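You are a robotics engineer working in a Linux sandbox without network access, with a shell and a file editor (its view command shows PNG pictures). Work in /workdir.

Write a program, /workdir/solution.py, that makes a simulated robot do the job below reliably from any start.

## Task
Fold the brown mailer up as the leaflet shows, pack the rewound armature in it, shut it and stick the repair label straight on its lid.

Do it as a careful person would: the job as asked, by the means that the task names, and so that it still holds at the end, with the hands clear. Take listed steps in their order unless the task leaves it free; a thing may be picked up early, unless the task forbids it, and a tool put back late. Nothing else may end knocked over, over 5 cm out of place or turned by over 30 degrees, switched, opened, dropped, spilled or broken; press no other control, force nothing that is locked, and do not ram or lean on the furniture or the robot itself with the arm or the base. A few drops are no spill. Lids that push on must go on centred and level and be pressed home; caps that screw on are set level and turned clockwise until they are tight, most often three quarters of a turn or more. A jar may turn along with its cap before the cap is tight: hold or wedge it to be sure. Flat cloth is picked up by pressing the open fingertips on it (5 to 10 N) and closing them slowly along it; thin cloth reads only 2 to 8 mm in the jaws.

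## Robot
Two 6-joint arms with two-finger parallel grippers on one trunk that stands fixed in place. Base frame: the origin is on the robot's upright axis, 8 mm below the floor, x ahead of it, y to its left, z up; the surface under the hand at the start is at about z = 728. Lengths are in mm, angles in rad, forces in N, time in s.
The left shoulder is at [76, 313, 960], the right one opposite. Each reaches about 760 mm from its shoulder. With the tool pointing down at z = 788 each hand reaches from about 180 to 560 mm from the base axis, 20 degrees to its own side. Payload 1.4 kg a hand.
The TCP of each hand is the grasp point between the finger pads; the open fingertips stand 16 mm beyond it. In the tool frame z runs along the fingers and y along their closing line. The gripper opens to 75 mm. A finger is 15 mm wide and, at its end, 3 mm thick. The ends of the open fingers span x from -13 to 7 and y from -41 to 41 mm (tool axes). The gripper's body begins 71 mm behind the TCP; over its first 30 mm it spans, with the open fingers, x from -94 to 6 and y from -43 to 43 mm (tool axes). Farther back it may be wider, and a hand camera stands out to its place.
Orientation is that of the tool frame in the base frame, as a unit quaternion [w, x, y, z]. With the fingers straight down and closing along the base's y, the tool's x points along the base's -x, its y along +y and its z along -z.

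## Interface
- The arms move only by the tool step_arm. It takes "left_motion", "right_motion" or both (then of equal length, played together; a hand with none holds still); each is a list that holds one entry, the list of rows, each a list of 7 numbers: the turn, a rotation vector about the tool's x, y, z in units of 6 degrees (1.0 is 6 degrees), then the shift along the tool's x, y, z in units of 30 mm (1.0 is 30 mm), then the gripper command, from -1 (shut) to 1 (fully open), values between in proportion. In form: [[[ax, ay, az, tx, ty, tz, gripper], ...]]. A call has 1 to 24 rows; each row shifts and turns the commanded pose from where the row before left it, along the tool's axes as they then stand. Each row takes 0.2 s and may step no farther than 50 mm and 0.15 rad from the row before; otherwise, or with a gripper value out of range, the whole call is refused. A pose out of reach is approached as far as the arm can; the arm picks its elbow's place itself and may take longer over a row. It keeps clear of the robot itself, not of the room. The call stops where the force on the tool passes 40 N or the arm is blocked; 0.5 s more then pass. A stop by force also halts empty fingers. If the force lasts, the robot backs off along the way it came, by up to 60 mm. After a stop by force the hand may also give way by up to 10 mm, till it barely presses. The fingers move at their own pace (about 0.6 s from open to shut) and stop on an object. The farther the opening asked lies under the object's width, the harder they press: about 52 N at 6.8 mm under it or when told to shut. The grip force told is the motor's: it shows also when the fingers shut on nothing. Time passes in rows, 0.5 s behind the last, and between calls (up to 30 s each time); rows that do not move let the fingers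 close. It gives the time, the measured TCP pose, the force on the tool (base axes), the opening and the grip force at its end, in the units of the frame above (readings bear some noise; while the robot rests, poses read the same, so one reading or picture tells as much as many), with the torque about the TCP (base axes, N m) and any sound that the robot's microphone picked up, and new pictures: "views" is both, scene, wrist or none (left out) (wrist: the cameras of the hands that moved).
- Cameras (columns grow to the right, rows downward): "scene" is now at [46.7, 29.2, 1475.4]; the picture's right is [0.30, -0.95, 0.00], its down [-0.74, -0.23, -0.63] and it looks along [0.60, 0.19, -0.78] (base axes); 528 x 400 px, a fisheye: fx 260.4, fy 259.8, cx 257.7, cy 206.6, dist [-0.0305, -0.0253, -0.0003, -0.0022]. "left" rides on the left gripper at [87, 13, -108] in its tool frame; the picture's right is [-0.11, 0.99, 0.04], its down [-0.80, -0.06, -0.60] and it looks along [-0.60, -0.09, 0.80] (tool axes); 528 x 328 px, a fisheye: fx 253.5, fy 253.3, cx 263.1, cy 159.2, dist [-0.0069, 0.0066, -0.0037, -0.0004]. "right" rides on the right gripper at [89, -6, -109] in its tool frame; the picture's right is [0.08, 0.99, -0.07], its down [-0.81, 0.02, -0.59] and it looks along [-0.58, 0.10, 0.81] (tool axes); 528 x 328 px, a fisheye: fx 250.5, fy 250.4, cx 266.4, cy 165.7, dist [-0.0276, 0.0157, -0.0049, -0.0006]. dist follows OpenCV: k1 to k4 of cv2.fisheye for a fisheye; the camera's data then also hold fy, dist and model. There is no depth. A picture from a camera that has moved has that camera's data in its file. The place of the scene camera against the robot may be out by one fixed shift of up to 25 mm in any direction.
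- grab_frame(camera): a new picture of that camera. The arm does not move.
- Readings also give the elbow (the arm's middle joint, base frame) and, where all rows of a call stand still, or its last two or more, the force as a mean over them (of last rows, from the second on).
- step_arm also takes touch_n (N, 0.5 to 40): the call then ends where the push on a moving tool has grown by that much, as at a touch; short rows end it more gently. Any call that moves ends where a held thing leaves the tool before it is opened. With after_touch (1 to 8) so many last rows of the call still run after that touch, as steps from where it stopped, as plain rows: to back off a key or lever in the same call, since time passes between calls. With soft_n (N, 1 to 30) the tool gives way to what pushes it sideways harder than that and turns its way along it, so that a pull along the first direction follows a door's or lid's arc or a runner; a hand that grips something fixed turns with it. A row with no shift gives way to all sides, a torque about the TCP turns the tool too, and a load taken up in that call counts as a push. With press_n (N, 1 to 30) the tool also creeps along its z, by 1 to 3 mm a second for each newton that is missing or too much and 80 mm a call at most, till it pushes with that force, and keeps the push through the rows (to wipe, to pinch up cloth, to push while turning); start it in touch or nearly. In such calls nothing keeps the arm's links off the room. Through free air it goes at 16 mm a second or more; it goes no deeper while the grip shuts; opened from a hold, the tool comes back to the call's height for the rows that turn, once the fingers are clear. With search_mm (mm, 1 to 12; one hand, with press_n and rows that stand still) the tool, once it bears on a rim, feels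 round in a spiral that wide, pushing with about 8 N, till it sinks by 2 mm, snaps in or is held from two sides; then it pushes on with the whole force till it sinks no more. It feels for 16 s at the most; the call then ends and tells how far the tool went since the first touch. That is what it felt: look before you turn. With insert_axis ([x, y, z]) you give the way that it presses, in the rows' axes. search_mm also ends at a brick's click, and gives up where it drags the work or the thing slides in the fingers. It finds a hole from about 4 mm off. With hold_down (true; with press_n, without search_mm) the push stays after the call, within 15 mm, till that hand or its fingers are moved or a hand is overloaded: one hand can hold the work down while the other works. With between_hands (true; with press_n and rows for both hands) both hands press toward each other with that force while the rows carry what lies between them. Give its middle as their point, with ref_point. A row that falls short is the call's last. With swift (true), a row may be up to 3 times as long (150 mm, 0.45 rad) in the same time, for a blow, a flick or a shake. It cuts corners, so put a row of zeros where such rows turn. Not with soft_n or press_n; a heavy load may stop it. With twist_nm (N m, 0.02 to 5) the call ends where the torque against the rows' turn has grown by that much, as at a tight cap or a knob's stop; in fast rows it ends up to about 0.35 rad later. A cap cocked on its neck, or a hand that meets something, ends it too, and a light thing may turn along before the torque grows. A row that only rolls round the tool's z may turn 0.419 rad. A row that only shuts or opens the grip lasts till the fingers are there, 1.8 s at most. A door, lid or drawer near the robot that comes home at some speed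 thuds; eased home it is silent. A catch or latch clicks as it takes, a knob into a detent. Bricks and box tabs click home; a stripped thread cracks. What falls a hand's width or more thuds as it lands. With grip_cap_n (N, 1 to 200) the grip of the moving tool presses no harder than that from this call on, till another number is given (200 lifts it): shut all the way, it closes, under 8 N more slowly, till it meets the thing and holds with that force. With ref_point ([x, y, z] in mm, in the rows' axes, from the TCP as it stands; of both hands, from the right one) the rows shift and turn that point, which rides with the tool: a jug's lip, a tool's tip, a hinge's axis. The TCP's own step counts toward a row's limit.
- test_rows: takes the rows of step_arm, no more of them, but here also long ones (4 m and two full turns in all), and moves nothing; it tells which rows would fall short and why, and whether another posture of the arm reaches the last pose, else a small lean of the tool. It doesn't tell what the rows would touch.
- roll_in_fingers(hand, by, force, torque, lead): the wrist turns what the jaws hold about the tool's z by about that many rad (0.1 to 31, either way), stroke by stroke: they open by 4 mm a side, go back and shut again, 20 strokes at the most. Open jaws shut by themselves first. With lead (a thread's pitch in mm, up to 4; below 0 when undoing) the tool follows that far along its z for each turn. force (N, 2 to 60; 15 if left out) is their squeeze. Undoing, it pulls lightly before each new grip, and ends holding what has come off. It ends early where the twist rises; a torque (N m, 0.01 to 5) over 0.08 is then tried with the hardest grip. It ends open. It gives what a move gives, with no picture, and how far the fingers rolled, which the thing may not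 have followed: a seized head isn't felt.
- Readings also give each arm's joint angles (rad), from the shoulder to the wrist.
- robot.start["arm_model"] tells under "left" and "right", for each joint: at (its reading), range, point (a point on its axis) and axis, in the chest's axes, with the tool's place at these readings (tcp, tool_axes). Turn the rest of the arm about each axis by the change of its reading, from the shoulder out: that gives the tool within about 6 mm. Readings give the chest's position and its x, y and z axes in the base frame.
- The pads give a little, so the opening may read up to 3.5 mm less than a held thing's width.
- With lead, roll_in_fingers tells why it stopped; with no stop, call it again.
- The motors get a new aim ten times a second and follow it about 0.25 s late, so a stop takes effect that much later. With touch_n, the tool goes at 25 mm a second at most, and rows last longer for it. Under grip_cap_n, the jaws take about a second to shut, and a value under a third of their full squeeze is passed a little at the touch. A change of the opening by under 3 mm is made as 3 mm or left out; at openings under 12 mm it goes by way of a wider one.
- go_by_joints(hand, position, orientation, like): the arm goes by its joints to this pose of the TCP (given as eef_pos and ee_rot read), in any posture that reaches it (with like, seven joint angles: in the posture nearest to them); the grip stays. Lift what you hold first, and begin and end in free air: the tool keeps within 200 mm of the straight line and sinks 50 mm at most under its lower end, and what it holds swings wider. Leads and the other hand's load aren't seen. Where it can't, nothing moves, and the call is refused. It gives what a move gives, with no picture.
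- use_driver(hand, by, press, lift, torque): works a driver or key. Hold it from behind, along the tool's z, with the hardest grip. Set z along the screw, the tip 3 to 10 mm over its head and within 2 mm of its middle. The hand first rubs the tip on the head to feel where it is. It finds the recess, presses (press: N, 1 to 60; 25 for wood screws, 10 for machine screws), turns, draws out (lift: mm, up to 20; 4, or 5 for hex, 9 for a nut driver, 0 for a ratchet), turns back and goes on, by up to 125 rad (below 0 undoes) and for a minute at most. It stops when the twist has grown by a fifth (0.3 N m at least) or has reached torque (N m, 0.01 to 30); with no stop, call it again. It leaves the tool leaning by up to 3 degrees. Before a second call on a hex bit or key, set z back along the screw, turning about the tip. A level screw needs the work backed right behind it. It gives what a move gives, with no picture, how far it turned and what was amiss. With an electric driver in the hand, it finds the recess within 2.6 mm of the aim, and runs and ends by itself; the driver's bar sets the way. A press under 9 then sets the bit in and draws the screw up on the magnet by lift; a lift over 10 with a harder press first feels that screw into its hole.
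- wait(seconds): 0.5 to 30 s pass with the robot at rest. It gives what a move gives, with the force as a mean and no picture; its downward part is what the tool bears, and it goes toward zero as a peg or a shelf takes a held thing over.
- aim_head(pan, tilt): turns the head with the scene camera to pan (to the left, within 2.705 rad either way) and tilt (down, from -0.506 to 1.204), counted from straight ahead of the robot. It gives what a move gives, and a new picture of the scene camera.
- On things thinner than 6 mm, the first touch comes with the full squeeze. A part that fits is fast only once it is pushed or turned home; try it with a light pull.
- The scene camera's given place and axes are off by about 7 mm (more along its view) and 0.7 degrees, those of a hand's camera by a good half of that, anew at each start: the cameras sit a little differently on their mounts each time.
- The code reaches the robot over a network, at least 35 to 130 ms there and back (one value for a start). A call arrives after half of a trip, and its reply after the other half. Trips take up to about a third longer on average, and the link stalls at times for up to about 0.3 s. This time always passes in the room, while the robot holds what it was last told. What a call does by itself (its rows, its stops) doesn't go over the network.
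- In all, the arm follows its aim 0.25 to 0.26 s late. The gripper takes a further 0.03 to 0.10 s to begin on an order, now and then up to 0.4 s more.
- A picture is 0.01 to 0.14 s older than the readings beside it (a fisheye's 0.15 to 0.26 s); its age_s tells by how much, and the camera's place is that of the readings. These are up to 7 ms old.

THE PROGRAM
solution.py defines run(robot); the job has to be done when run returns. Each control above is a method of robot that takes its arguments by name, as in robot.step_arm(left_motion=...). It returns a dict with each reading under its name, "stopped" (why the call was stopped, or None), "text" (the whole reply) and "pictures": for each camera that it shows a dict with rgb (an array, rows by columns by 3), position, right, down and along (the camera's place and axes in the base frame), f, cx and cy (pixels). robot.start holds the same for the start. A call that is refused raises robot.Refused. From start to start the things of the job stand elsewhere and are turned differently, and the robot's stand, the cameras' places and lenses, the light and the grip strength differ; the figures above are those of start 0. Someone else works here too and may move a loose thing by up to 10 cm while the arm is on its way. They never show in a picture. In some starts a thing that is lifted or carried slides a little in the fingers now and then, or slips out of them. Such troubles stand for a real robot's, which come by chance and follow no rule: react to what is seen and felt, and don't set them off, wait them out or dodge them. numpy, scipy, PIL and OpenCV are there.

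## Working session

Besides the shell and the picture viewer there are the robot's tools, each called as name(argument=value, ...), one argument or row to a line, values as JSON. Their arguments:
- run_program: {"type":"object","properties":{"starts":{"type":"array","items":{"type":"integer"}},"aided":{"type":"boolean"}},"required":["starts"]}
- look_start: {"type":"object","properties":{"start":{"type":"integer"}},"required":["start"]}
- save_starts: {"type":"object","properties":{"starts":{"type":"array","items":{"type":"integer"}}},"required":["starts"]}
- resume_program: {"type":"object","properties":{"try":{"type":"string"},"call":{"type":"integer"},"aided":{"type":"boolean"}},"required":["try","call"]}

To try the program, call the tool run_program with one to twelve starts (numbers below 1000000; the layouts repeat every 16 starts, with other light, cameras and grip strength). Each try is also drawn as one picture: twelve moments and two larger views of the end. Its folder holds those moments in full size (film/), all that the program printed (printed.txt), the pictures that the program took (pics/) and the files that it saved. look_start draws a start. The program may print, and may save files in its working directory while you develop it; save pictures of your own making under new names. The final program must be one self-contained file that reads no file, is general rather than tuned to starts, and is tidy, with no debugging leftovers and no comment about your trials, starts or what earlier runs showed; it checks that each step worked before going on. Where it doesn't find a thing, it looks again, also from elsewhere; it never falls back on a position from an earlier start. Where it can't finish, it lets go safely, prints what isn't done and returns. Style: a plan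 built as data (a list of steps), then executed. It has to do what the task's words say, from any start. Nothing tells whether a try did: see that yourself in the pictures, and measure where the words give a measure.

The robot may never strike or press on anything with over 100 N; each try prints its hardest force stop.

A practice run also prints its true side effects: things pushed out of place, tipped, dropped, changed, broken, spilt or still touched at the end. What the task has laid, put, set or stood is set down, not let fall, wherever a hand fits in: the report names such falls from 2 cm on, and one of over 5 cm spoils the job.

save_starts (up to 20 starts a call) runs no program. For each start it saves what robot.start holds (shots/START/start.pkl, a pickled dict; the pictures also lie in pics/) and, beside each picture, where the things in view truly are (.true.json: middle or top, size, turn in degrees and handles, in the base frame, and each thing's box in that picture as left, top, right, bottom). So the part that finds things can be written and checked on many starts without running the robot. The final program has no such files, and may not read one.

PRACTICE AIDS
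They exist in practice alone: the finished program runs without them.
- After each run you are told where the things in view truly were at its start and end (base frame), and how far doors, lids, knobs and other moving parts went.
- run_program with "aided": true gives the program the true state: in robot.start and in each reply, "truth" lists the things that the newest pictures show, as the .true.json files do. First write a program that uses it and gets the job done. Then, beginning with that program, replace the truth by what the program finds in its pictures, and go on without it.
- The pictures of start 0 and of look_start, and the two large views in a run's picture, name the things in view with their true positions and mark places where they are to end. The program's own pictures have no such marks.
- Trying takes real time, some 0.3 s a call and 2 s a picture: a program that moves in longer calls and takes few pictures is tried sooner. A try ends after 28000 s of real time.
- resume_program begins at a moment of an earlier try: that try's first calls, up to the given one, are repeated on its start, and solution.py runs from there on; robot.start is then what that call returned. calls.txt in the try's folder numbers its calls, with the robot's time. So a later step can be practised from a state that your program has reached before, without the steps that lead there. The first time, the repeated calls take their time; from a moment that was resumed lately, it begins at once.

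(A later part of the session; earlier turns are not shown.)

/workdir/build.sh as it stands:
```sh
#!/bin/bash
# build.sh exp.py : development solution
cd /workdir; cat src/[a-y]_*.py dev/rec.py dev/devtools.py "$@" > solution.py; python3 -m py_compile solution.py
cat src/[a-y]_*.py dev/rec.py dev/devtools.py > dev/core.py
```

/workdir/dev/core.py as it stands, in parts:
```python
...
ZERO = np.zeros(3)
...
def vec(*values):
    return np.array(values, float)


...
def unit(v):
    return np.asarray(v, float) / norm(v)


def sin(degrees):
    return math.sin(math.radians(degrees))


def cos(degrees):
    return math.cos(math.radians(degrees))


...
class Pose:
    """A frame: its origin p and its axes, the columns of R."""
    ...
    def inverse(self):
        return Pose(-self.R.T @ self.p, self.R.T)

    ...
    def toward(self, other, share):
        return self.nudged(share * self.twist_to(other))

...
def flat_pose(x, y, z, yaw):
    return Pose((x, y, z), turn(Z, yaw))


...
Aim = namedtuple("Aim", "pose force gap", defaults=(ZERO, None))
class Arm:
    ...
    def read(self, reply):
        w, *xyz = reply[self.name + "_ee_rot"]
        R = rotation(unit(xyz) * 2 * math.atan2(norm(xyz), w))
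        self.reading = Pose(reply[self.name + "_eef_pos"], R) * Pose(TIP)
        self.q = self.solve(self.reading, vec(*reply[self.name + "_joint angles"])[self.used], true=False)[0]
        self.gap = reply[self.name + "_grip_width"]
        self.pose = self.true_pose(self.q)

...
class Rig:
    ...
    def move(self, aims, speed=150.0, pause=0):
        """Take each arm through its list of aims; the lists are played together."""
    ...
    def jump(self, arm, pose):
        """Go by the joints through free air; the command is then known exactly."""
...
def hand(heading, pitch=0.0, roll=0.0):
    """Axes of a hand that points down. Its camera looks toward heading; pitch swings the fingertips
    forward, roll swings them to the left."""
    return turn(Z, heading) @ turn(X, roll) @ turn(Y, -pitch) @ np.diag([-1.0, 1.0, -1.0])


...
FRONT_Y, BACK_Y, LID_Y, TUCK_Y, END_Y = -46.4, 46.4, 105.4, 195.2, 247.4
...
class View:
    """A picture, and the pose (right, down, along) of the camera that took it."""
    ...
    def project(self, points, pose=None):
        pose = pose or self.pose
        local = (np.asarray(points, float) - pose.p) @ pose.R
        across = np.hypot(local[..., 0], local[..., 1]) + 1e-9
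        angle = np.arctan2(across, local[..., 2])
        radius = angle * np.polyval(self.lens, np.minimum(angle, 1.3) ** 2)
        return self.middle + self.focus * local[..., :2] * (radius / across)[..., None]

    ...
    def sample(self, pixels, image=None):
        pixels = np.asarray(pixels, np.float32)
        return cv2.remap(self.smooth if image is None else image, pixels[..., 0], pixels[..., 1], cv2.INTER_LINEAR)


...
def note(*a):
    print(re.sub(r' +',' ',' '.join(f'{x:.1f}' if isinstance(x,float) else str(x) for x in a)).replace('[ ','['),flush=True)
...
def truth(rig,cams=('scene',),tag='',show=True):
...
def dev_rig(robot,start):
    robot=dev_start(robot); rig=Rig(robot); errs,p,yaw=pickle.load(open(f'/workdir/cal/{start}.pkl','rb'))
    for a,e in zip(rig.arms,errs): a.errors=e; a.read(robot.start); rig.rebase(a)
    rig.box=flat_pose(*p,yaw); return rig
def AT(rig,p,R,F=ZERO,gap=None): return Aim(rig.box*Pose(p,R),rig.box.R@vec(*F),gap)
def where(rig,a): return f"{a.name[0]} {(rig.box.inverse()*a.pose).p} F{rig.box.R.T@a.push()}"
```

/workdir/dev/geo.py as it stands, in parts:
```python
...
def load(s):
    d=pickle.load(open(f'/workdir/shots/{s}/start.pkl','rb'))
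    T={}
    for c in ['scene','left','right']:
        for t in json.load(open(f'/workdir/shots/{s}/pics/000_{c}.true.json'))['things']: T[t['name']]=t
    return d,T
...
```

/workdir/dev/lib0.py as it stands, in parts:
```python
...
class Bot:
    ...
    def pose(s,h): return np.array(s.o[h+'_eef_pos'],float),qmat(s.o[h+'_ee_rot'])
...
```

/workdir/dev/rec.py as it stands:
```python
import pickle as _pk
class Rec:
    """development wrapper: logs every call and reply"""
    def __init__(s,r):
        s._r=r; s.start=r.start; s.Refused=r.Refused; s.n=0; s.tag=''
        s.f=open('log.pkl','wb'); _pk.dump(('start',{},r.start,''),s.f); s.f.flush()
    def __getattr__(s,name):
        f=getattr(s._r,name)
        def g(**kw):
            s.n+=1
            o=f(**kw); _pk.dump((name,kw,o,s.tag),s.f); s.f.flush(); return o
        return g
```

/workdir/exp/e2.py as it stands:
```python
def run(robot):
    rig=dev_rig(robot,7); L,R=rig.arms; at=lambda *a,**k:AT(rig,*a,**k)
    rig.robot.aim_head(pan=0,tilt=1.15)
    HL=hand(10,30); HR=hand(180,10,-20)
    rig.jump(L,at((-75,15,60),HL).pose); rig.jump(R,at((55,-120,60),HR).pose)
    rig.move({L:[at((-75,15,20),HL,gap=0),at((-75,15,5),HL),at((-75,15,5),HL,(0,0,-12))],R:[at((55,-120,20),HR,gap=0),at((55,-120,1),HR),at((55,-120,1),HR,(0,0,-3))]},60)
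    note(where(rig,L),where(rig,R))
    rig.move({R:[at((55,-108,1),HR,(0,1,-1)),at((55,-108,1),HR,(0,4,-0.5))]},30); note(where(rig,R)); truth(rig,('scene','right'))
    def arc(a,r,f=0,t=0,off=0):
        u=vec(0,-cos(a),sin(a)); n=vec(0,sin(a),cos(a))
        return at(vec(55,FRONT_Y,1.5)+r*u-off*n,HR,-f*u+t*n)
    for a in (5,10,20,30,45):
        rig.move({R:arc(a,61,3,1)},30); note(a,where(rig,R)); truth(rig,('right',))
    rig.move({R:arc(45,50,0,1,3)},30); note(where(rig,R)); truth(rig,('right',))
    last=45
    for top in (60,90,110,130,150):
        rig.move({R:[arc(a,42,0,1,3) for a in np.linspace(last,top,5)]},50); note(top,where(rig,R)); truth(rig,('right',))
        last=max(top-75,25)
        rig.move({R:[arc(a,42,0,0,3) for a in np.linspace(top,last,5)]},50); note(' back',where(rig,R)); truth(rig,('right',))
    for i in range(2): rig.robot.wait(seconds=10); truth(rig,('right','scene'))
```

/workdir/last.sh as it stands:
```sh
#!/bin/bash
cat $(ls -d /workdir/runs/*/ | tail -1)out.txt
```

```bash
cd /workdir; ./last.sh
```

```text
725 right hand would fall short: row 11, 12, 13, 14, 15, 16, 17, 18, 19, 20, 21, 22, 23, 24 (row 11: the arm would meet the robot's body; short by 4.0 mm and 0.0 rad; no clear posture reaches the last pose from here)
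785 right hand would fall short: row 13, 14, 15, 16, 17, 18, 19, 20, 21, 22, 23, 24 (row 13: the arm would meet the robot's body; short by 10.0 mm and 0.0 rad; no clear posture reaches the last pose from here)
725 right hand would fall short: row 15, 16, 17, 18, 19, 20, 21, 22, 23, 24 (row 15: the arm would meet the robot's body; short by 9.0 mm and 0.0 rad; no clear posture reaches the last pose from here)
785 right hand would fall short: row 17, 18, 19, 20, 21, 22, 23, 24 (row 17: the arm would meet the robot's body; short by 10.0 mm and 0.0 rad; no clear posture reaches the last pose from here)
725 right hand would fall short: row 10, 11, 12, 13, 14, 15, 16, 17, 18, 19, 20, 21, 22, 23, 24 (row 10: the arm would meet the robot's body; short by 10.0 mm and 0.0 rad; no clear posture reaches the last pose from here)
785 right hand would fall short: row 19, 20, 21, 22, 23, 24 (row 19: the arm would meet the robot's body; short by 11.0 mm and 0.0 rad; no clear posture reaches the last pose from here)
90 0 0 right hand would fall short: row 3, 4, 5, 6, 7, 8, 9, 10, 11, 12, 13, 14, 15, 16, 17, 18, 19, 20, 21, 22, 23, 24 (row 3: the arm would meet the other arm; short by 8.0 mm and 0.0 rad; no clear posture reaches the last pose from here)
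90 0 -80 right hand would fall short: row 6, 7, 8, 9, 10, 11, 12, 13, 14, 15, 16, 17, 18, 19, 20, 21, 22, 23, 24 (row 6: the arm would meet the other arm; short by 10.0 mm and 0.0 rad; no clear posture reaches the last pose from here; it does with the tool turned by [0
90 30 0 right hand would fall short: row 21, 22, 23, 24 (row 21: the arm would meet the other arm; short by 9.0 mm and 0.0 rad; no clear posture reaches the last pose from here; it does with the tool turned by [0.192, 0.157, 0.087] rad about the base axes)
90 30 -80 every row is in reach
45 25 0 right hand would fall short: row 16, 17, 18, 19, 20, 21, 22, 23, 24 (row 16: the arm would meet the other arm; short by 10.0 mm and 0.0 rad; no clear posture reaches the last pose from here; it does with the tool turned by [0.367, -0.367, 0.0] rad about the ba
45 25 -80 right hand would fall short: row 21, 22, 23, 24 (row 21: the arm would meet the other arm; short by 10.0 mm and 0.0 rad; no clear posture reaches the last pose from here; it does with the tool turned by [0.244, -0.017, 0.07] rad about the base axes)
0 20 0 right hand would fall short: row 11, 12, 13, 14, 15, 16, 17, 18, 19, 20, 21, 22, 23, 24 (row 11: the arm would meet the other arm; short by 10.0 mm and 0.0 rad; no clear posture reaches the last pose from here)
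0 20 -80 right hand would fall short: row 15, 16, 17, 18, 19, 20, 21, 22, 23, 24 (row 15: the arm would meet the other arm; short by 4.0 mm and 0.0 rad; no clear posture reaches the last pose from here)
```

```bash
cd /workdir; python3 -c "
import sys; sys.path.insert(0,'dev')
from core import *
import geo
ims=[]
for s in range(16):
    d,T=geo.load(s); v=View(d['pictures']['scene']); z=T['brown mailer']['foot_top_z'][0]
    Yy,Xx=np.meshgrid(np.arange(660,-660,-3.),np.arange(950,80,-3.))
    im=v.sample(v.project(np.stack([Xx,Yy,Xx*0+z],-1)),v.rgb)[:,:,::-1].copy()
    for x in (200,400,600,800): im[(950-x)//3,::4]=(0,255,255)
    for y in (-400,-200,0,200,400): im[::4,(660-y)//3]=(0,255,255)
    cv2.putText(im,str(s),(3,20),0,.7,(0,0,255),2); ims.append(im)
cv2.imwrite('tmp/a.png',np.vstack([np.hstack(ims[i*4:i*4+4]) for i in range(4)]))
"
```

```text
(no output)
```

View /workdir/tmp/a.png

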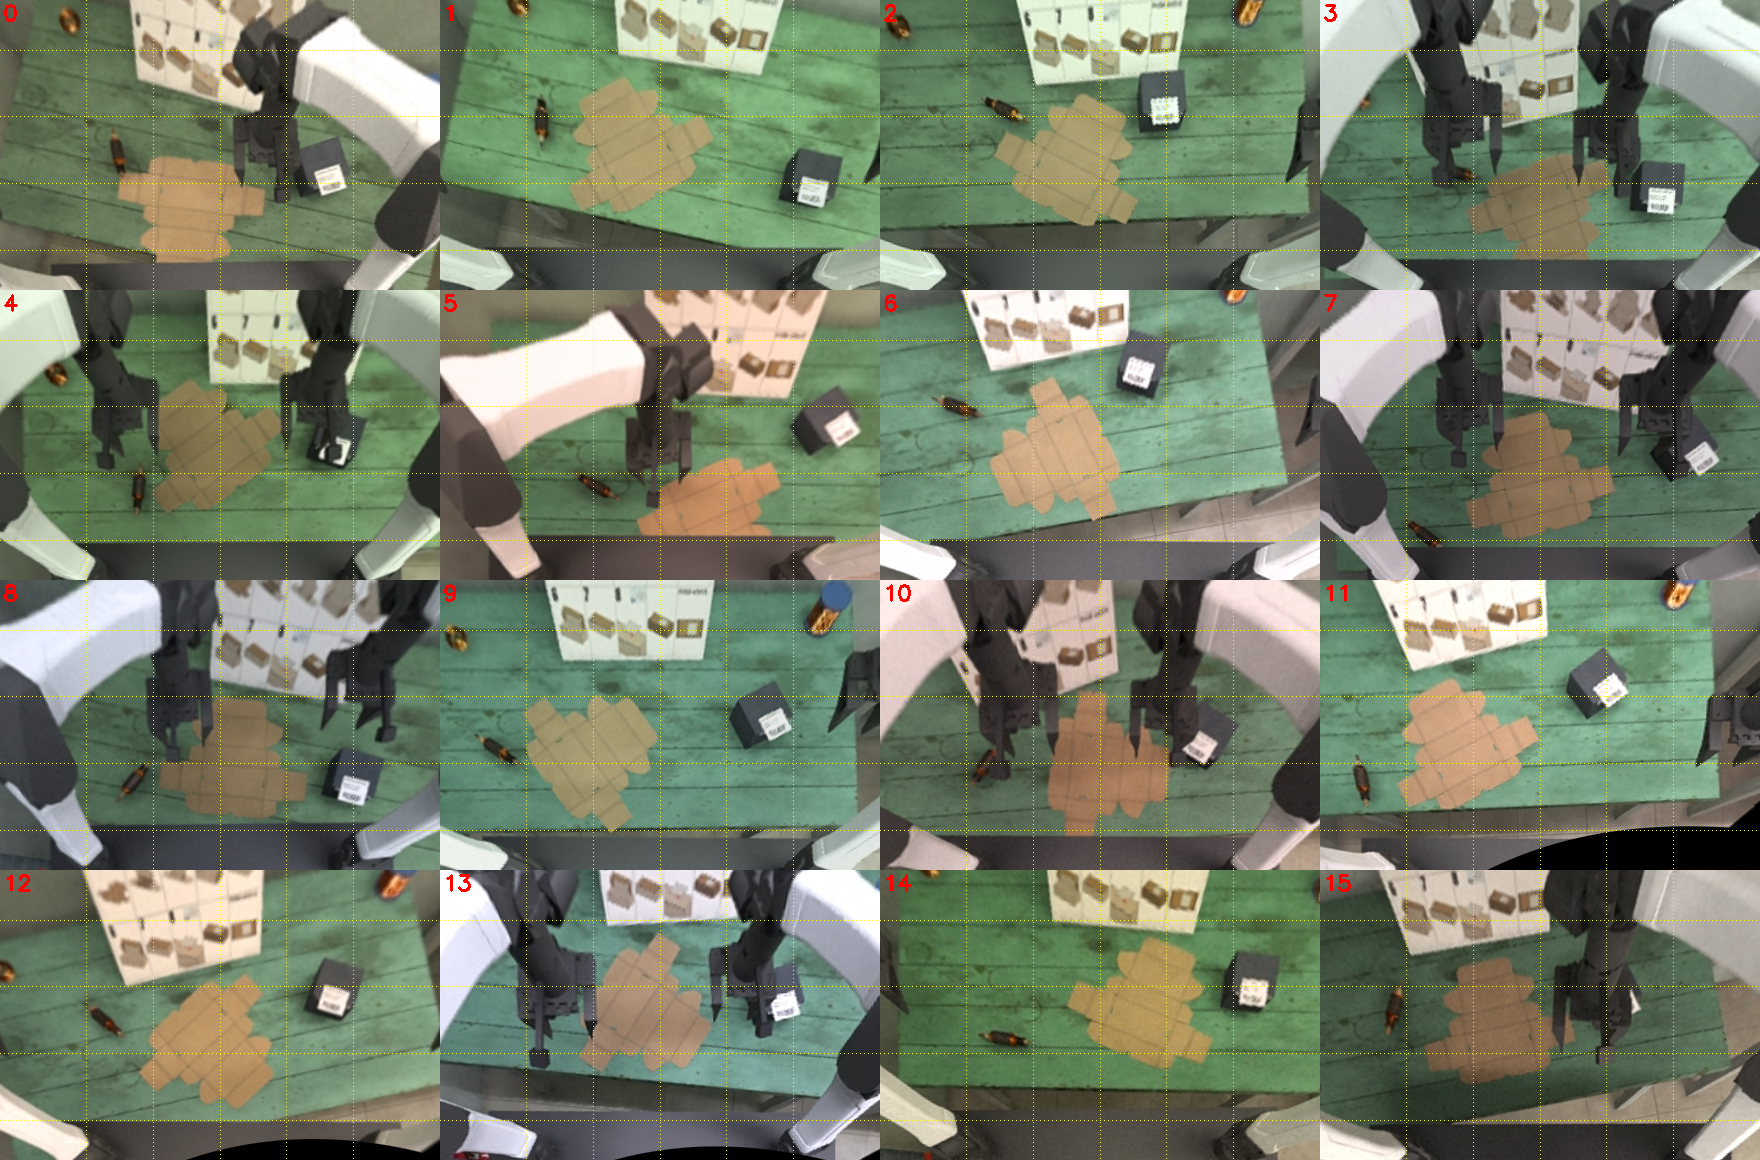

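```bash
cd /workdir; python3 - <<'EOF'
s=open('exp/e2.py').read()
s=s.replace("""    HL=hand(10,30); HR=hand(180,10,-20)
""","""    HL=hand(10,30); HR=hand(180,10,-10)
    rig.jump(L,Pose((300,300,880),hand(-30,10)))
    H=hand(135,5); rig.jump(R,at((0,50,40),H).pose)
    rig.move({R:[at((0,50,4),H),at((0,50,4),H,(0,0,-8))]},60); note(where(rig,R))
    b0=rig.box; grip=R.pose.inverse()*rig.box
    for goal in (flat_pose(320,0,723,-110),flat_pose(345,0,723,-90)):
        rig.box=goal; rig.move({R:at((0,50,4),H,(0,0,-8))},50); e=R.pose*grip; note(where(rig,R),e.p,e.yaw); b,_,_=truth(rig)
    rig.box=flat_pose(*b.p[:2],723,b.yaw)
    rig.move({R:[Aim(R.pose),at((0,50,40),H)]},60); b,_,_=truth(rig); rig.box=flat_pose(*b.p[:2],723,b.yaw)
    rig.move({R:at((55,-115,40),HR)})
""").replace("; rig.jump(R,at((55,-120,60),HR).pose)","").replace("-120","-115")
open('exp/e2.py','w').write(s)
EOF
./build.sh exp/e2.py
```

```text
(no output)
```

run_program(
  starts=[7],
  aided=true,
)

```text
start 7: the program crashed; ended at 16 s after 11 calls; force stops 0; side effects: none; picture: runs/008_start7/film.png
truly, at the start (base frame, mm): brown mailer middle [335.0, 4.0, 724.0], turned -75.0 degrees; rewound armature middle [213.0, 337.0, 741.0], turned 52.0 degrees; brown mailer inside top [339.0, 5.0, 726.0], turned -75.0 degrees; repair label middle [413.0, -435.0, 798.0], turned -54.0 degrees; brown mailer left back ear middle [378.0, 134.0, 724.0], turned to 0.0 degrees (shut 90.0, open 0.0); brown mailer left outer wall middle [302.0, 128.0, 724.0], turned to -0.0 degrees (shut 90.0, open 0.0); brown mailer left wall top middle [294.0, 160.0, 724.0], turned to -0.0 degrees (shut 90.0, open 0.0); brown mailer left lid wing middle [453.0, 147.0, 724.0], turned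 to 0.0 degrees (shut 90.0, open 0.0); brown mailer left inner wall middle [286.0, 191.0, 724.0], turned to -0.0 degrees (shut 90.0, open 0.0); brown mailer back wall middle [408.0, 24.0, 724.0], turned to -0.0 degrees (shut 90.0, open 0.0); brown mailer right inner wall middle [383.0, -182.0, 724.0], turned to -0.0 degrees (shut 90.0, open 0.0); brown mailer left front ear middle [234.0, 97.0, 724.0], turned to -0.0 degrees (shut 90.0, open 0.0); brown mailer right wall top middle [375.0, -151.0, 724.0], turned to -0.0 degrees (shut 90.0, open 0.0); brown mailer lid middle [480.0, 42.0, 724.0], turned to -0.0 degrees (shut 90.0, open 0.0); brown mailer right outer wall middle [367.0, -119.0, 724.0], turned to -0.0 degrees (shut 90.0, open 0.0); brown mailer right front ear middle [292.0, -126.0, 724.0], turned to -0.0 degrees (shut 90.0, open 0.0)
truly, at the end (base frame, mm): brown mailer middle [329.0, -9.0, 724.0], turned -76.0 degrees; rewound armature middle [213.0, 337.0, 741.0], turned 52.0 degrees; brown mailer inside top [333.0, -8.0, 726.0], turned -76.0 degrees; repair label middle [413.0, -435.0, 798.0], turned -54.0 degrees; brown mailer front wall middle [256.0, -27.0, 725.0], turned to 0.0 degrees (shut 90.0, open 0.0); brown mailer right front ear middle [285.0, -138.0, 725.0], turned to 0.0 degrees (shut 90.0, open 0.0); brown mailer right outer wall middle [360.0, -133.0, 725.0], turned to 0.0 degrees (shut 90.0, open 0.0); brown mailer right wall top middle [368.0, -165.0, 725.0], turned to -0.0 degrees (shut 90.0, open 0.0); brown mailer left front ear middle [229.0, 85.0, 725.0], turned to 0.0 degrees (shut 90.0, open 0.0); brown mailer right inner wall middle [376.0, -196.0, 725.0], turned to -0.0 degrees (shut 90.0, open 0.0); brown mailer back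 wall middle [403.0, 10.0, 724.0], turned to -0.0 degrees (shut 90.0, open 0.0); brown mailer right back ear middle [429.0, -102.0, 725.0], turned to 0.0 degrees (shut 90.0, open 0.0); brown mailer left outer wall middle [298.0, 116.0, 725.0], turned to 0.0 degrees (shut 90.0, open 0.0); brown mailer left inner wall middle [283.0, 179.0, 725.0], turned to -0.0 degrees (shut 90.0, open 0.0); brown mailer left wall top middle [291.0, 148.0, 725.0], turned to 0.0 degrees (shut 90.0, open 0.0); brown mailer left back ear middle [374.0, 121.0, 725.0], turned to 0.0 degrees (shut 90.0, open 0.0)
truly, parts that move: brown mailer left back ear turns from 90 (shut) to 0 (open) degrees: 0 at the start, 0 to 0 on the way, 0 at the end; brown mailer left outer wall turns from 90 (shut) to 0 (open) degrees: -0 at the start, -0 to -0 on the way, 0 at the end; brown mailer left wall top turns from 90 (shut) to 0 (open) degrees: -0 at the start, -0 to -0 on the way, 0 at the end; brown mailer left lid wing turns from 90 (shut) to 0 (open) degrees: 0 at the start, 0 to 0 on the way, 0 at the end; brown mailer left inner wall turns from 90 (shut) to 0 (open) degrees: -0 at the start, -0 to -0 on the way, -0 at the end; brown mailer back wall turns from 90 (shut) to 0 (open) degrees: -0 at the start, -0 to -0 on the way, -0 at the end; brown mailer right inner wall turns from 90 (shut) to 0 (open) degrees: -0 at the start, -0 to -0 on the way, -0 at the end; brown mailer left front ear turns from 90 (shut) to 0 (open) degrees: -0 at the start, -0 to -0 on the way, 0 at the end
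Traceback (most recent call last):
  File "solution.py", line 574, in run
    rig.move({R:at((55,-115,40),HR)})
    ~~~~~~~~^^^^^^^^^^^^^^^^^^^^^^^^^
  File "solution.py", line 269, in move
    raise Trouble("an arm was stopped on its way")
<run_path>.Trouble: an arm was stopped on its way
```

```bash
cd /workdir; ./last.sh
```

```text
r [-0.2 47.4 1.2] F[0. -0.1 -8.2]
r [-23.2 62.1 3.3] F[2.3 -1.3 -4.8] [341.9 16.5 722.2] -109.4
#6 ([329.0, -8.0, 725.0], -76.0, 0) 
r [3.8 32.1 1.1] F[-0.2 1.3 -8.2] [329.7 -3.4 725.3] -90.6
#8 ([329.0, -8.0, 725.0], -76.0, 0) 
#10 ([329.0, -9.0, 724.0], -76.0, 0) 
STOPPED None ["right hand out of reach, approached as far as the arm can: row 7 (row 7: the arm would meet the robot's body; short by 17.0 mm and 0.07 rad)"]
```

```bash
cd /workdir; python3 - <<'EOF'
s=open('exp/e2.py').read()
a=s.index("    HL=hand(10,30)"); b=s.index("    rig.jump(L,at((-75")
s=s[:a]+"""    HL=hand(10,30); HR=hand(180,10,-5)
    spots={L:vec(-120,10,4),R:vec(120,10,4)}; Hs={L:hand(-40,15),R:hand(40,15)}
    for a in (L,R): rig.jump(a,Pose(rig.box(spots[a])+40*Z,Hs[a]))
    rig.move({a:[Aim(Pose(rig.box(spots[a])+20*Z,Hs[a]),ZERO,0),Aim(Pose(rig.box(spots[a]),Hs[a])),Aim(Pose(rig.box(spots[a]),Hs[a]),-3*Z)] for a in (L,R)},60)
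    spots={a:rig.box.inverse()(a.pose.p) for a in (L,R)}
    for goal in (flat_pose(320,0,723,-110),flat_pose(355,20,723,-90)):
        b0=rig.box; rig.box=goal
        rig.move({a:[Aim(Pose(b0.toward(goal,s)(spots[a]),Hs[a]),-3*Z) for s in (.33,.66,1)] for a in (L,R)},50); note(where(rig,L),where(rig,R)); truth(rig)
        F={a:-3*Z for a in (L,R)}
        for k in range(6):
            for a in (L,R): F[a]=F[a]+0.25*(a.aim.pose.p-a.pose.p)*(1,1,0)
            rig.move({a:a.aim._replace(force=F[a]) for a in (L,R)}); note(where(rig,L),where(rig,R))
        truth(rig)
        rig.move({a:Aim(Pose(a.pose.p,Hs[a]),-3*Z) for a in (L,R)})
    rig.move({a:[Aim(Pose(a.pose.p,Hs[a])),Aim(Pose(a.pose.p+40*Z,Hs[a]))] for a in (L,R)},60); b,_,_=truth(rig); rig.box=flat_pose(*b.p[:2],723,b.yaw)
    rig.move({R:at((55,-115,40),HR)})
"""+s[b:]
open('exp/e2.py','w').write(s)
EOF
./build.sh exp/e2.py
```

```text
(no output)
```

run_program(
  starts=[7],
  aided=true,
)

```text
start 7: the program ran to its end; ended at 87 s after 70 calls; force stops 0; side effects: post box is still touched; picture: runs/009_start7/film.png
truly, at the start (base frame, mm): brown mailer middle [335.0, 4.0, 724.0], turned -75.0 degrees; rewound armature middle [213.0, 337.0, 741.0], turned 52.0 degrees; brown mailer inside top [339.0, 5.0, 726.0], turned -75.0 degrees; repair label middle [413.0, -435.0, 798.0], turned -54.0 degrees; brown mailer left back ear middle [378.0, 134.0, 724.0], turned to 0.0 degrees (shut 90.0, open 0.0); brown mailer left outer wall middle [302.0, 128.0, 724.0], turned to -0.0 degrees (shut 90.0, open 0.0); brown mailer left wall top middle [294.0, 160.0, 724.0], turned to -0.0 degrees (shut 90.0, open 0.0); brown mailer left lid wing middle [453.0, 147.0, 724.0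], turned to 0.0 degrees (shut 90.0, open 0.0); brown mailer left inner wall middle [286.0, 191.0, 724.0], turned to -0.0 degrees (shut 90.0, open 0.0); brown mailer back wall middle [408.0, 24.0, 724.0], turned to -0.0 degrees (shut 90.0, open 0.0); brown mailer right inner wall middle [383.0, -182.0, 724.0], turned to -0.0 degrees (shut 90.0, open 0.0); brown mailer left front ear middle [234.0, 97.0, 724.0], turned to -0.0 degrees (shut 90.0, open 0.0); brown mailer right wall top middle [375.0, -151.0, 724.0], turned to -0.0 degrees (shut 90.0, open 0.0); brown mailer lid middle [480.0, 42.0, 724.0], turned to -0.0 degrees (shut 90.0, open 0.0); brown mailer right outer wall middle [367.0, -119.0, 724.0], turned to -0.0 degrees (shut 90.0, open 0.0); brown mailer right front ear middle [292.0, -126.0, 724.0], turned to -0.0 degrees (shut 90.0, open 0.0)
truly, at the end (base frame, mm): brown mailer middle [332.0, 16.0, 724.0], turned -74.0 degrees; rewound armature middle [213.0, 337.0, 741.0], turned 52.0 degrees; brown mailer inside top [336.0, 17.0, 726.0], turned -74.0 degrees; repair label middle [413.0, -435.0, 798.0], turned -54.0 degrees; brown mailer left outer wall middle [296.0, 139.0, 725.0], turned to 0.0 degrees (shut 90.0, open 0.0); brown mailer left back ear middle [371.0, 147.0, 725.0], turned to 0.0 degrees (shut 90.0, open 0.0); brown mailer left wall top middle [287.0, 171.0, 725.0], turned to 0.1 degrees (shut 90.0, open 0.0); brown mailer front wall middle [259.0, -5.0, 725.0], turned to 0.0 degrees (shut 90.0, open 0.0); brown mailer right front ear middle [293.0, -115.0, 725.0], turned to 0.0 degrees (shut 90.0, open 0.0); brown mailer left front ear middle [228.0, 106.0, 725.0], turned to 0.0 degrees (shut 90.0, open 0.0); brown mailer back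 wall middle [405.0, 38.0, 724.0], turned to 0.0 degrees (shut 90.0, open 0.0); brown mailer left inner wall middle [278.0, 201.0, 725.0], turned to -0.0 degrees (shut 90.0, open 0.0); brown mailer right outer wall middle [368.0, -107.0, 724.0], turned to -0.0 degrees (shut 90.0, open 0.0); brown mailer right wall top middle [377.0, -138.0, 725.0], turned to 0.1 degrees (shut 90.0, open 0.0); brown mailer left lid wing middle [445.0, 162.0, 725.0], turned to 0.0 degrees (shut 90.0, open 0.0); brown mailer right inner wall middle [386.0, -169.0, 725.0], turned to -0.0 degrees (shut 90.0, open 0.0)
truly, parts that move: brown mailer left back ear turns from 90 (shut) to 0 (open) degrees: 0 at the start, 0 to 0 on the way, 0 at the end; brown mailer left outer wall turns from 90 (shut) to 0 (open) degrees: -0 at the start, -0 to -0 on the way, 0 at the end; brown mailer left wall top turns from 90 (shut) to 0 (open) degrees: -0 at the start, -0 to 0.1 on the way, 0.1 at the end; brown mailer left lid wing turns from 90 (shut) to 0 (open) degrees: 0 at the start, 0 to 0 on the way, 0 at the end; brown mailer left inner wall turns from 90 (shut) to 0 (open) degrees: -0 at the start, -0 to -0 on the way, -0 at the end; brown mailer back wall turns from 90 (shut) to 0 (open) degrees: -0 at the start, -0 to -0 on the way, 0 at the end; brown mailer right inner wall turns from 90 (shut) to 0 (open) degrees: -0 at the start, -0 to -0 on the way, -0 at the end; brown mailer left front ear turns from 90 (shut) to 0 (open) degrees: -0 at the start, -0 to -0 on the way, 0 at the end
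```

```bash
cd /workdir; ./last.sh
```

```text
l [-119.3 -24.1 2.5] F[-0.2 3.6 -8.2] r [117. 15.4 4.5] F[0.5 -0.9 -1.1]
#6 ([335.0, -2.0, 725.0], -85.0, 0) 
l [-116.6 72.6 24.2] F[-0.3 0.5 -0.7] r [120.3 10.6 4.4] F[1.1 -2. -2.7]
l [-124.9 -7.8 2.1] F[-0.3 -5.9 -6.4] r [122.8 7.5 4.3] F[1.1 -2. -3.7]
l [-124.3 -8.9 3. ] F[0.4 -2.1 -6.8] r [122.8 7. 4.4] F[0.8 -1.7 -3.8]
l [-123.8 -7. 3.1] F[1.2 2. -6.6] r [122.6 7.1 4.2] F[0.5 -1.3 -3.5]
l [-115.2 34.6 8.4] F[0.6 0.5 -1.1] r [122.7 6.9 4.4] F[0.1 -1. -3.7]
l [-118.3 12.7 3.5] F[-0.5 -3.5 -2.9] r [122.2 6.6 4. ] F[-0.2 -0.6 -3.4]
#13 ([323.0, -1.0, 724.0], -83.0, 0) 
l [-114.1 12.3 4. ] F[-1. -0.3 -1.4] r [129.1 -18.8 2.9] F[-0.2 3. -7.4]
#16 ([341.0, 12.0, 724.0], -72.0, 0) 
l [-119.6 8.3 3.5] F[-1.9 -1.2 -2. ] r [97.7 60.5 21. ] F[0.2 0.8 -1.1]
l [-120.2 6.9 3.5] F[-2.3 -1.2 -2.3] r [125.6 8. 3.4] F[3.1 -6.1 -4.6]
l [-122. 5.9 3.2] F[-2. -0.8 -2.6] r [127.4 -0.3 3. ] F[2. -4.7 -6. ]
l [-121.8 6.3 3.5] F[-1.8 -0.3 -2.7] r [126.1 -0.5 3.1] F[0.9 -2.7 -5.6]
l [-121.8 6.5 3.5] F[-1.6 0. -2.6] r [124.4 1.2 3.3] F[-0.1 -0.7 -5.2]
l [-121.7 6.4 3.9] F[-1.3 0.4 -3. ] r [124.7 2.5 3.6] F[-1. 1.1 -5.3]
#23 ([330.0, 16.0, 724.0], -75.0, 0) 
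#26 ([330.0, 16.0, 725.0], -75.0, 0) 
l [-78. 14.8 3.9] F[1.5 0.1 -14.5] r [56.3 -116.3 1. ] F[-0.2 0.2 -5.3]
r [44.6 -80.3 8. ] F[0.4 0.2 0.3]
#32 ([332.0, 16.0, 724.0], -74.0, 0) 
5 r [45.5 -82. 15.3] F[0.2 -0.6 2.2]
#34 ([332.0, 16.0, 724.0], -74.0, 0) 
10 r [46.9 -82.8 20.3] F[0. -0.3 1.6]
#36 ([332.0, 16.0, 724.0], -74.0, 0) 
20 r [47.2 -79.5 29.9] F[0.2 -0.5 2. ]
#38 ([332.0, 16.0, 724.0], -74.0, 0) 
30 r [47.7 -76.7 38.8] F[-0.2 -0.4 1.4]
#40 ([332.0, 16.0, 724.0], -74.0, 0) 
45 r [49.2 -70.1 49.9] F[-0.3 -0.3 0.8]
#42 ([332.0, 16.0, 724.0], -74.0, 0) 
r [51.9 -75.7 39.3] F[-0.2 0.2 -2.1]
#44 ([332.0, 16.0, 724.0], -74.0, 0) 
60 r [53.5 -61.3 39.6] F[-0.3 -0.5 0. ]
#46 ([332.0, 16.0, 724.0], -74.0, 0) 
 back r [57.8 -86.6 16.5] F[0.1 0. -1.3]
#48 ([332.0, 16.0, 724.0], -74.0, 0) 
90 r [53.2 -41.1 46. ] F[-0.1 -0.4 -0.5]
#50 ([332.0, 16.0, 724.0], -74.0, 0) 
 back r [57.5 -85.9 17.1] F[0.4 0.3 -1.8]
#52 ([332.0, 16.0, 724.0], -74.0, 0) 
110 r [55.2 -27.8 45. ] F[-0. -0.4 -1. ]
#54 ([332.0, 16.0, 724.0], -74.0, 0) 
 back r [57.1 -82.6 23.6] F[0.4 0.4 -1.7]
#56 ([332.0, 16.0, 724.0], -74.0, 0) 
130 r [55.6 -16.6 36.6] F[0.1 -0.1 -0.6]
#58 ([332.0, 16.0, 724.0], -74.0, 0) 
 back r [55.8 -74.4 33.8] F[0.4 0.3 1.1]
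#60 ([332.0, 16.0, 724.0], -74.0, 0) 
150 r [55. -8.3 25.6] F[-0.2 -0. -1.2]
#62 ([332.0, 16.0, 724.0], -74.0, 0) 
 back r [56.3 -60.5 41.8] F[0.3 0.3 0.4]
#64 ([332.0, 16.0, 724.0], -74.0, 0) 
#67 ([332.0, 16.0, 724.0], -74.0, 0) 
#70 ([332.0, 16.0, 724.0], -74.0, 0) 
```

```bash
cd /workdir; cat > exp/e2.py <<'EOF'
def run(robot):
    rig=dev_rig(robot,7); L,R=rig.arms; at=lambda *a,**k:AT(rig,*a,**k)
    rig.robot.aim_head(pan=0,tilt=1.15)
    HL=hand(10,30); HR=hand(180,0,-5)
    spots={L:vec(-125,30,4),R:vec(125,30,4)}; Hs={L:hand(-25,-3),R:hand(25,-3)}
    for a in (L,R): rig.jump(a,Pose(rig.box(spots[a])+40*Z,Hs[a]))
    rig.move({a:[Aim(Pose(rig.box(spots[a])+20*Z,Hs[a]),ZERO,0),Aim(Pose(rig.box(spots[a]),Hs[a])),Aim(Pose(rig.box(spots[a]),Hs[a]),-4*Z)] for a in (L,R)},60)
    for goal in (flat_pose(320,0,723,-110),flat_pose(352,20,723,-90)):
        spots={a:rig.box.inverse()(a.pose.p) for a in (L,R)}
        b0=rig.box; rig.box=goal
        P=lambda a,s:b0.toward(goal,s)(spots[a])
        rig.move({a:[Aim(Pose(P(a,s),Hs[a]),4*(-Z+.45*unit(P(a,s+.01)-P(a,s)))) for s in (0,.33,.66,1)] for a in (L,R)},50); note(where(rig,L),where(rig,R)); b,_,_=truth(rig)
        rig.move({a:Aim(Pose(a.pose.p,Hs[a]),-4*Z) for a in (L,R)}); rig.box=flat_pose(*b.p[:2],723,b.yaw); note(where(rig,L),where(rig,R))
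    rig.move({a:[Aim(Pose(a.pose.p,Hs[a])),Aim(Pose(a.pose.p+40*Z,Hs[a]))] for a in (L,R)},60); b,_,_=truth(rig); rig.box=flat_pose(*b.p[:2],723,b.yaw)
    rig.move({R:at((75,-112,40),HR),L:at((-80,15,40),HL)})
    rig.move({L:[at((-80,15,20),HL,gap=0),at((-80,15,5),HL),at((-80,15,5),HL,(0,0,-12))],R:[at((75,-113,20),HR,gap=0),at((75,-113,1),HR),at((75,-113,1),HR,(0,0,-2))]},60)
    note(where(rig,L),where(rig,R))
    for y in (-105,-97,-90): rig.move({R:at((75,y,1),HR,(0,0,-2))},30); note(where(rig,R))
    rig.move({R:at((75,-108,1),HR,(0,4,-2))},30); note(where(rig,R))
    rig.move({R:at((75,-108,1),HR,(0,4,0))},30); note(where(rig,R)); truth(rig,('left','right'))
    def arc(a,r,f=0,t=0,off=0):
        u=vec(0,-cos(a),sin(a)); n=vec(0,sin(a),cos(a))
        return at(vec(75,FRONT_Y,1.5)+r*u-off*n,HR,-f*u+t*n)
    for a in (3,6,10,20,30,45):
        rig.move({R:arc(a,61,4*(1-a/60),.5)},30); note(a,where(rig,R)); truth(rig,('right',))
    rig.move({R:arc(45,50,0,.5,3)},30); note(where(rig,R)); truth(rig,('right',))
    last=45
    for top in (60,90,110,130,150):
        rig.move({R:[arc(a,42,0,1,3) for a in np.linspace(last,top,5)]},50); note(top,where(rig,R)); _,A,_=truth(rig,('right',))
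        if not A.get('F'): return
        last=max(top-75,25)
        rig.move({R:[arc(a,42,0,0,3) for a in np.linspace(top,last,5)]},50); truth(rig,('right',),'back')
    for i in range(2): rig.robot.wait(seconds=10); truth(rig,('right','scene'))
EOF
./build.sh exp/e2.py
```

```text
(no output)
```

run_program(
  starts=[7],
  aided=true,
)

```text
start 7: the program ran to its end; ended at 34 s after 37 calls; force stops 0; side effects: post box is still touched; picture: runs/010_start7/film.png
truly, at the start (base frame, mm): brown mailer middle [335.0, 4.0, 724.0], turned -75.0 degrees; rewound armature middle [213.0, 337.0, 741.0], turned 52.0 degrees; brown mailer inside top [339.0, 5.0, 726.0], turned -75.0 degrees; repair label middle [413.0, -435.0, 798.0], turned -54.0 degrees; brown mailer left back ear middle [378.0, 134.0, 724.0], turned to 0.0 degrees (shut 90.0, open 0.0); brown mailer left outer wall middle [302.0, 128.0, 724.0], turned to -0.0 degrees (shut 90.0, open 0.0); brown mailer left wall top middle [294.0, 160.0, 724.0], turned to -0.0 degrees (shut 90.0, open 0.0); brown mailer left lid wing middle [453.0, 147.0, 724.0], turned to 0.0 degrees (shut 90.0, open 0.0); brown mailer left inner wall middle [286.0, 191.0, 724.0], turned to -0.0 degrees (shut 90.0, open 0.0); brown mailer back wall middle [408.0, 24.0, 724.0], turned to -0.0 degrees (shut 90.0, open 0.0); brown mailer right inner wall middle [383.0, -182.0, 724.0], turned to -0.0 degrees (shut 90.0, open 0.0); brown mailer left front ear middle [234.0, 97.0, 724.0], turned to -0.0 degrees (shut 90.0, open 0.0); brown mailer right wall top middle [375.0, -151.0, 724.0], turned to -0.0 degrees (shut 90.0, open 0.0); brown mailer lid middle [480.0, 42.0, 724.0], turned to -0.0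 degrees (shut 90.0, open 0.0); brown mailer right outer wall middle [367.0, -119.0, 724.0], turned to -0.0 degrees (shut 90.0, open 0.0); brown mailer right front ear middle [292.0, -126.0, 724.0], turned to -0.0 degrees (shut 90.0, open 0.0)
truly, at the end (base frame, mm): brown mailer middle [349.0, 16.0, 724.0], turned -92.0 degrees; rewound armature middle [213.0, 337.0, 741.0], turned 52.0 degrees; brown mailer inside top [353.0, 15.0, 726.0], turned -92.0 degrees; brown mailer left outer wall middle [355.0, 143.0, 725.0], turned to 0.0 degrees (shut 90.0, open 0.0); brown mailer right front ear middle [270.0, -96.0, 725.0], turned to 0.0 degrees (shut 90.0, open 0.0); brown mailer left back ear middle [429.0, 127.0, 725.0], turned to 0.0 degrees (shut 90.0, open 0.0); brown mailer left wall top middle [356.0, 176.0, 725.0], turned to 0.0 degrees (shut 90.0, open 0.0); brown mailer front wall middle [274.0, 19.0, 725.0], turned to 0.2 degrees (shut 90.0, open 0.0); brown mailer left front ear middle [280.0, 134.0, 725.0], turned to 0.0 degrees (shut 90.0, open 0.0); brown mailer left inner wall middle [357.0, 208.0, 725.0], turned to -0.0 degrees (shut 90.0, open 0.0); brown mailer right outer wall middle [344.0, -112.0, 724.0], turned to -0.0 degrees (shut 90.0, open 0.0); brown mailer back wall middle [425.0, 12.0, 724.0], turned to 0.0 degrees (shut 90.0, open 0.0); brown mailer right wall top middle [343.0, -145.0, 725.0], turned to 0.1 degrees (shut 90.0, open 0.0); brown mailer left lid wing middle [504.0, 117.0, 725.0], turned to 0.0 degrees (shut 90.0, open 0.0); brown mailer right inner wall middle [341.0, -177.0, 725.0], turned to 0.0 degrees (shut 90.0, open 0.0); brown mailer right back ear middle [419.0, -103.0, 725.0], turned to 0.0 degrees (shut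 90.0, open 0.0)
truly, parts that move: brown mailer left back ear turns from 90 (shut) to 0 (open) degrees: 0 at the start, 0 to 0 on the way, 0 at the end; brown mailer left outer wall turns from 90 (shut) to 0 (open) degrees: -0 at the start, -0 to -0 on the way, 0 at the end; brown mailer left wall top turns from 90 (shut) to 0 (open) degrees: -0 at the start, -0 to -0 on the way, 0 at the end; brown mailer left lid wing turns from 90 (shut) to 0 (open) degrees: 0 at the start, 0 to 0 on the way, 0 at the end; brown mailer left inner wall turns from 90 (shut) to 0 (open) degrees: -0 at the start, -0 to -0 on the way, -0 at the end; brown mailer back wall turns from 90 (shut) to 0 (open) degrees: -0 at the start, -0 to -0 on the way, 0 at the end; brown mailer right inner wall turns from 90 (shut) to 0 (open) degrees: -0 at the start, -0 to -0 on the way, 0 at the end; brown mailer left front ear turns from 90 (shut) to 0 (open) degrees: -0 at the start, -0 to -0 on the way, 0 at the end
```

```bash
cd /workdir; ./last.sh
```

```text
l [-125.4 29. 1.8] F[0.7 1.3 -4.2] r [118. 34. 2.6] F[0.9 -2.1 -4.6]
#6 ([327.0, 3.0, 725.0], -100.0, 0) 
l [-114.6 44. 2.1] F[0.1 -0.4 -4.4] r [125.5 8.2 2.1] F[0.1 -0.5 -3.9]
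l [-116.1 47.2 2.2] F[-1.5 0.2 -3.6] r [122.9 11.4 1.5] F[-0.2 1.2 -3.9]
#9 ([345.0, 16.0, 725.0], -95.0, 0) 
l [-123.6 42.9 1.9] F[-0.5 -0.4 -3.8] r [116.5 27.4 1.7] F[0.1 -0.2 -4.4]
#12 ([345.0, 16.0, 725.0], -95.0, 0) 
l [-83.8 12.2 3.5] F[1.2 0.2 -13.7] r [75.4 -113.8 0. ] F[0.3 0.2 -2.7]
r [75.3 -111.3 -0.4] F[0.3 1.2 -2.5]
r [75.2 -105.2 -0.3] F[0.4 1.6 -2.9]
r [74.8 -103.4 -0.6] F[0.8 2.6 -3. ]
r [76.2 -100.2 0.1] F[-0.6 2.4 0.3]
r [74. -97.8 2.4] F[-0.6 2.1 0.7]
#21 ([349.0, 16.0, 724.0], -92.0, 0) 
3 r [69.7 -91.5 9.2] F[0.1 1.2 0.6]
#23 ([349.0, 16.0, 724.0], -92.0, 0) 
6 r [68.6 -91. 11.1] F[0.1 0.6 1.8]
#25 ([349.0, 16.0, 724.0], -92.0, 0) 
10 r [67.2 -89.1 15.3] F[0.2 0.3 1.7]
#27 ([349.0, 16.0, 724.0], -92.0, 0) 
20 r [69. -87.7 25.9] F[-0.1 -0.2 0.8]
#29 ([349.0, 16.0, 724.0], -92.0, 0) 
30 r [71.5 -86.3 33. ] F[-0.3 -0.5 1.8]
#31 ([349.0, 16.0, 724.0], -92.0, 0) 
45 r [72. -82.6 45.8] F[-0.4 -0.4 0.8]
#33 ([349.0, 16.0, 724.0], -92.0, 0) 
r [72.7 -79.2 37.1] F[0.1 0.1 -1.6]
#35 ([349.0, 16.0, 724.0], -92.0, 0) 
60 r [73. -63.3 38.8] F[-0.1 -0.3 1.2]
#37 ([349.0, 16.0, 724.0], -92.0, 0) 
```

```bash
cd /workdir; cat > exp/e2.py <<'EOF'
def prep(robot):
    rig=dev_rig(robot,7); L,R=rig.arms
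    rig.robot.aim_head(pan=0,tilt=1.15)
    spots={L:vec(-125,30,4),R:vec(125,30,4)}; Hs={L:hand(-25,-3),R:hand(25,-3)}
    for a in (L,R): rig.jump(a,Pose(rig.box(spots[a])+40*Z,Hs[a]))
    rig.move({a:[Aim(Pose(rig.box(spots[a])+20*Z,Hs[a]),ZERO,0),Aim(Pose(rig.box(spots[a]),Hs[a])),Aim(Pose(rig.box(spots[a]),Hs[a]),-4*Z)] for a in (L,R)},60)
    for goal in (flat_pose(355,20,723,-90),):
        spots={a:rig.box.inverse()(a.pose.p) for a in (L,R)}
        b0=rig.box; rig.box=goal
        P=lambda a,s:b0.toward(goal,s)(spots[a])
        rig.move({a:[Aim(Pose(P(a,s),Hs[a]),4*(-Z+.75*unit(P(a,s+.01)-P(a,s)))) for s in (0,.33,.66,1)] for a in (L,R)},50); note(where(rig,L),where(rig,R))
        rig.move({a:Aim(Pose(a.pose.p,Hs[a]),-4*Z) for a in (L,R)})
    rig.move({a:[Aim(Pose(a.pose.p,Hs[a])),Aim(Pose(a.pose.p+40*Z,Hs[a]))] for a in (L,R)},60); b,_,_=truth(rig); rig.box=flat_pose(*b.p[:2],723,b.yaw)
    return rig
EOF
cat > exp/e4.py <<'EOF'
def run(robot):
    rig=prep(robot); L,R=rig.arms; at=lambda *a,**k:AT(rig,*a,**k)
    HL=hand(0,30); x=45
    rig.move({R:at((x,-112,40),hand(180,0,0)),L:at((-65,30,40),HL,gap=75)})
    rig.move({L:[at((-65,30,5),HL),at((-65,30,5),HL,(0,0,-22))]},60); note(where(rig,L))
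    for HR,f0 in ((hand(180,0,-8),5),(hand(180,0,0),5),(hand(180,0,-8),9),(hand(180,15,-8),9)):
        rig.move({R:[at((x,-113,20),HR,gap=0),at((x,-113,0),HR),at((x,-113,0),HR,(0,0,-2))]},60)
        for y in (-97,-85): rig.move({R:at((x,y,0),HR,(0,0,-2))},30); note(where(rig,R))
        p0=rig.box.inverse()(R.pose.p)
        for fz in (-2,0,1,2,3):
            rig.move({R:at(p0,HR,(0,f0,fz))},30); note(fz,where(rig,R)); _,A,_=truth(rig,('right',))
            if A.get('F',0)>15 or R.pose.p[2]>735: break
        if A.get('F',0)>5: break
    else: return
    def arc(a,r,f=0,t=0,off=0):
        u=vec(0,-cos(a),sin(a)); n=vec(0,sin(a),cos(a))
        return at(vec(x,FRONT_Y,1.5)+r*u-off*n,HR,-f*u+t*n)
    rig.move({R:arc(45,61,2,1)},30); note(where(rig,R)); truth(rig,('right',))
    rig.move({R:arc(45,50,0,.5,3)},30); note(where(rig,R)); truth(rig,('right',))
    last=45
    for top in (60,90,110,130,150):
        rig.move({R:[arc(a,42,0,1,3) for a in np.linspace(last,top,5)]},50); note(top,where(rig,R)); _,A,_=truth(rig,('right',))
        if not A.get('F'): return
        last=max(top-75,25)
        rig.move({R:[arc(a,42,0,0,3) for a in np.linspace(top,last,5)]},50); truth(rig,('right',),'back')
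    for i in range(2): rig.robot.wait(seconds=10); truth(rig,('right','scene'))
EOF
./build.sh exp/e2.py exp/e4.py
```

```text
(no output)
```

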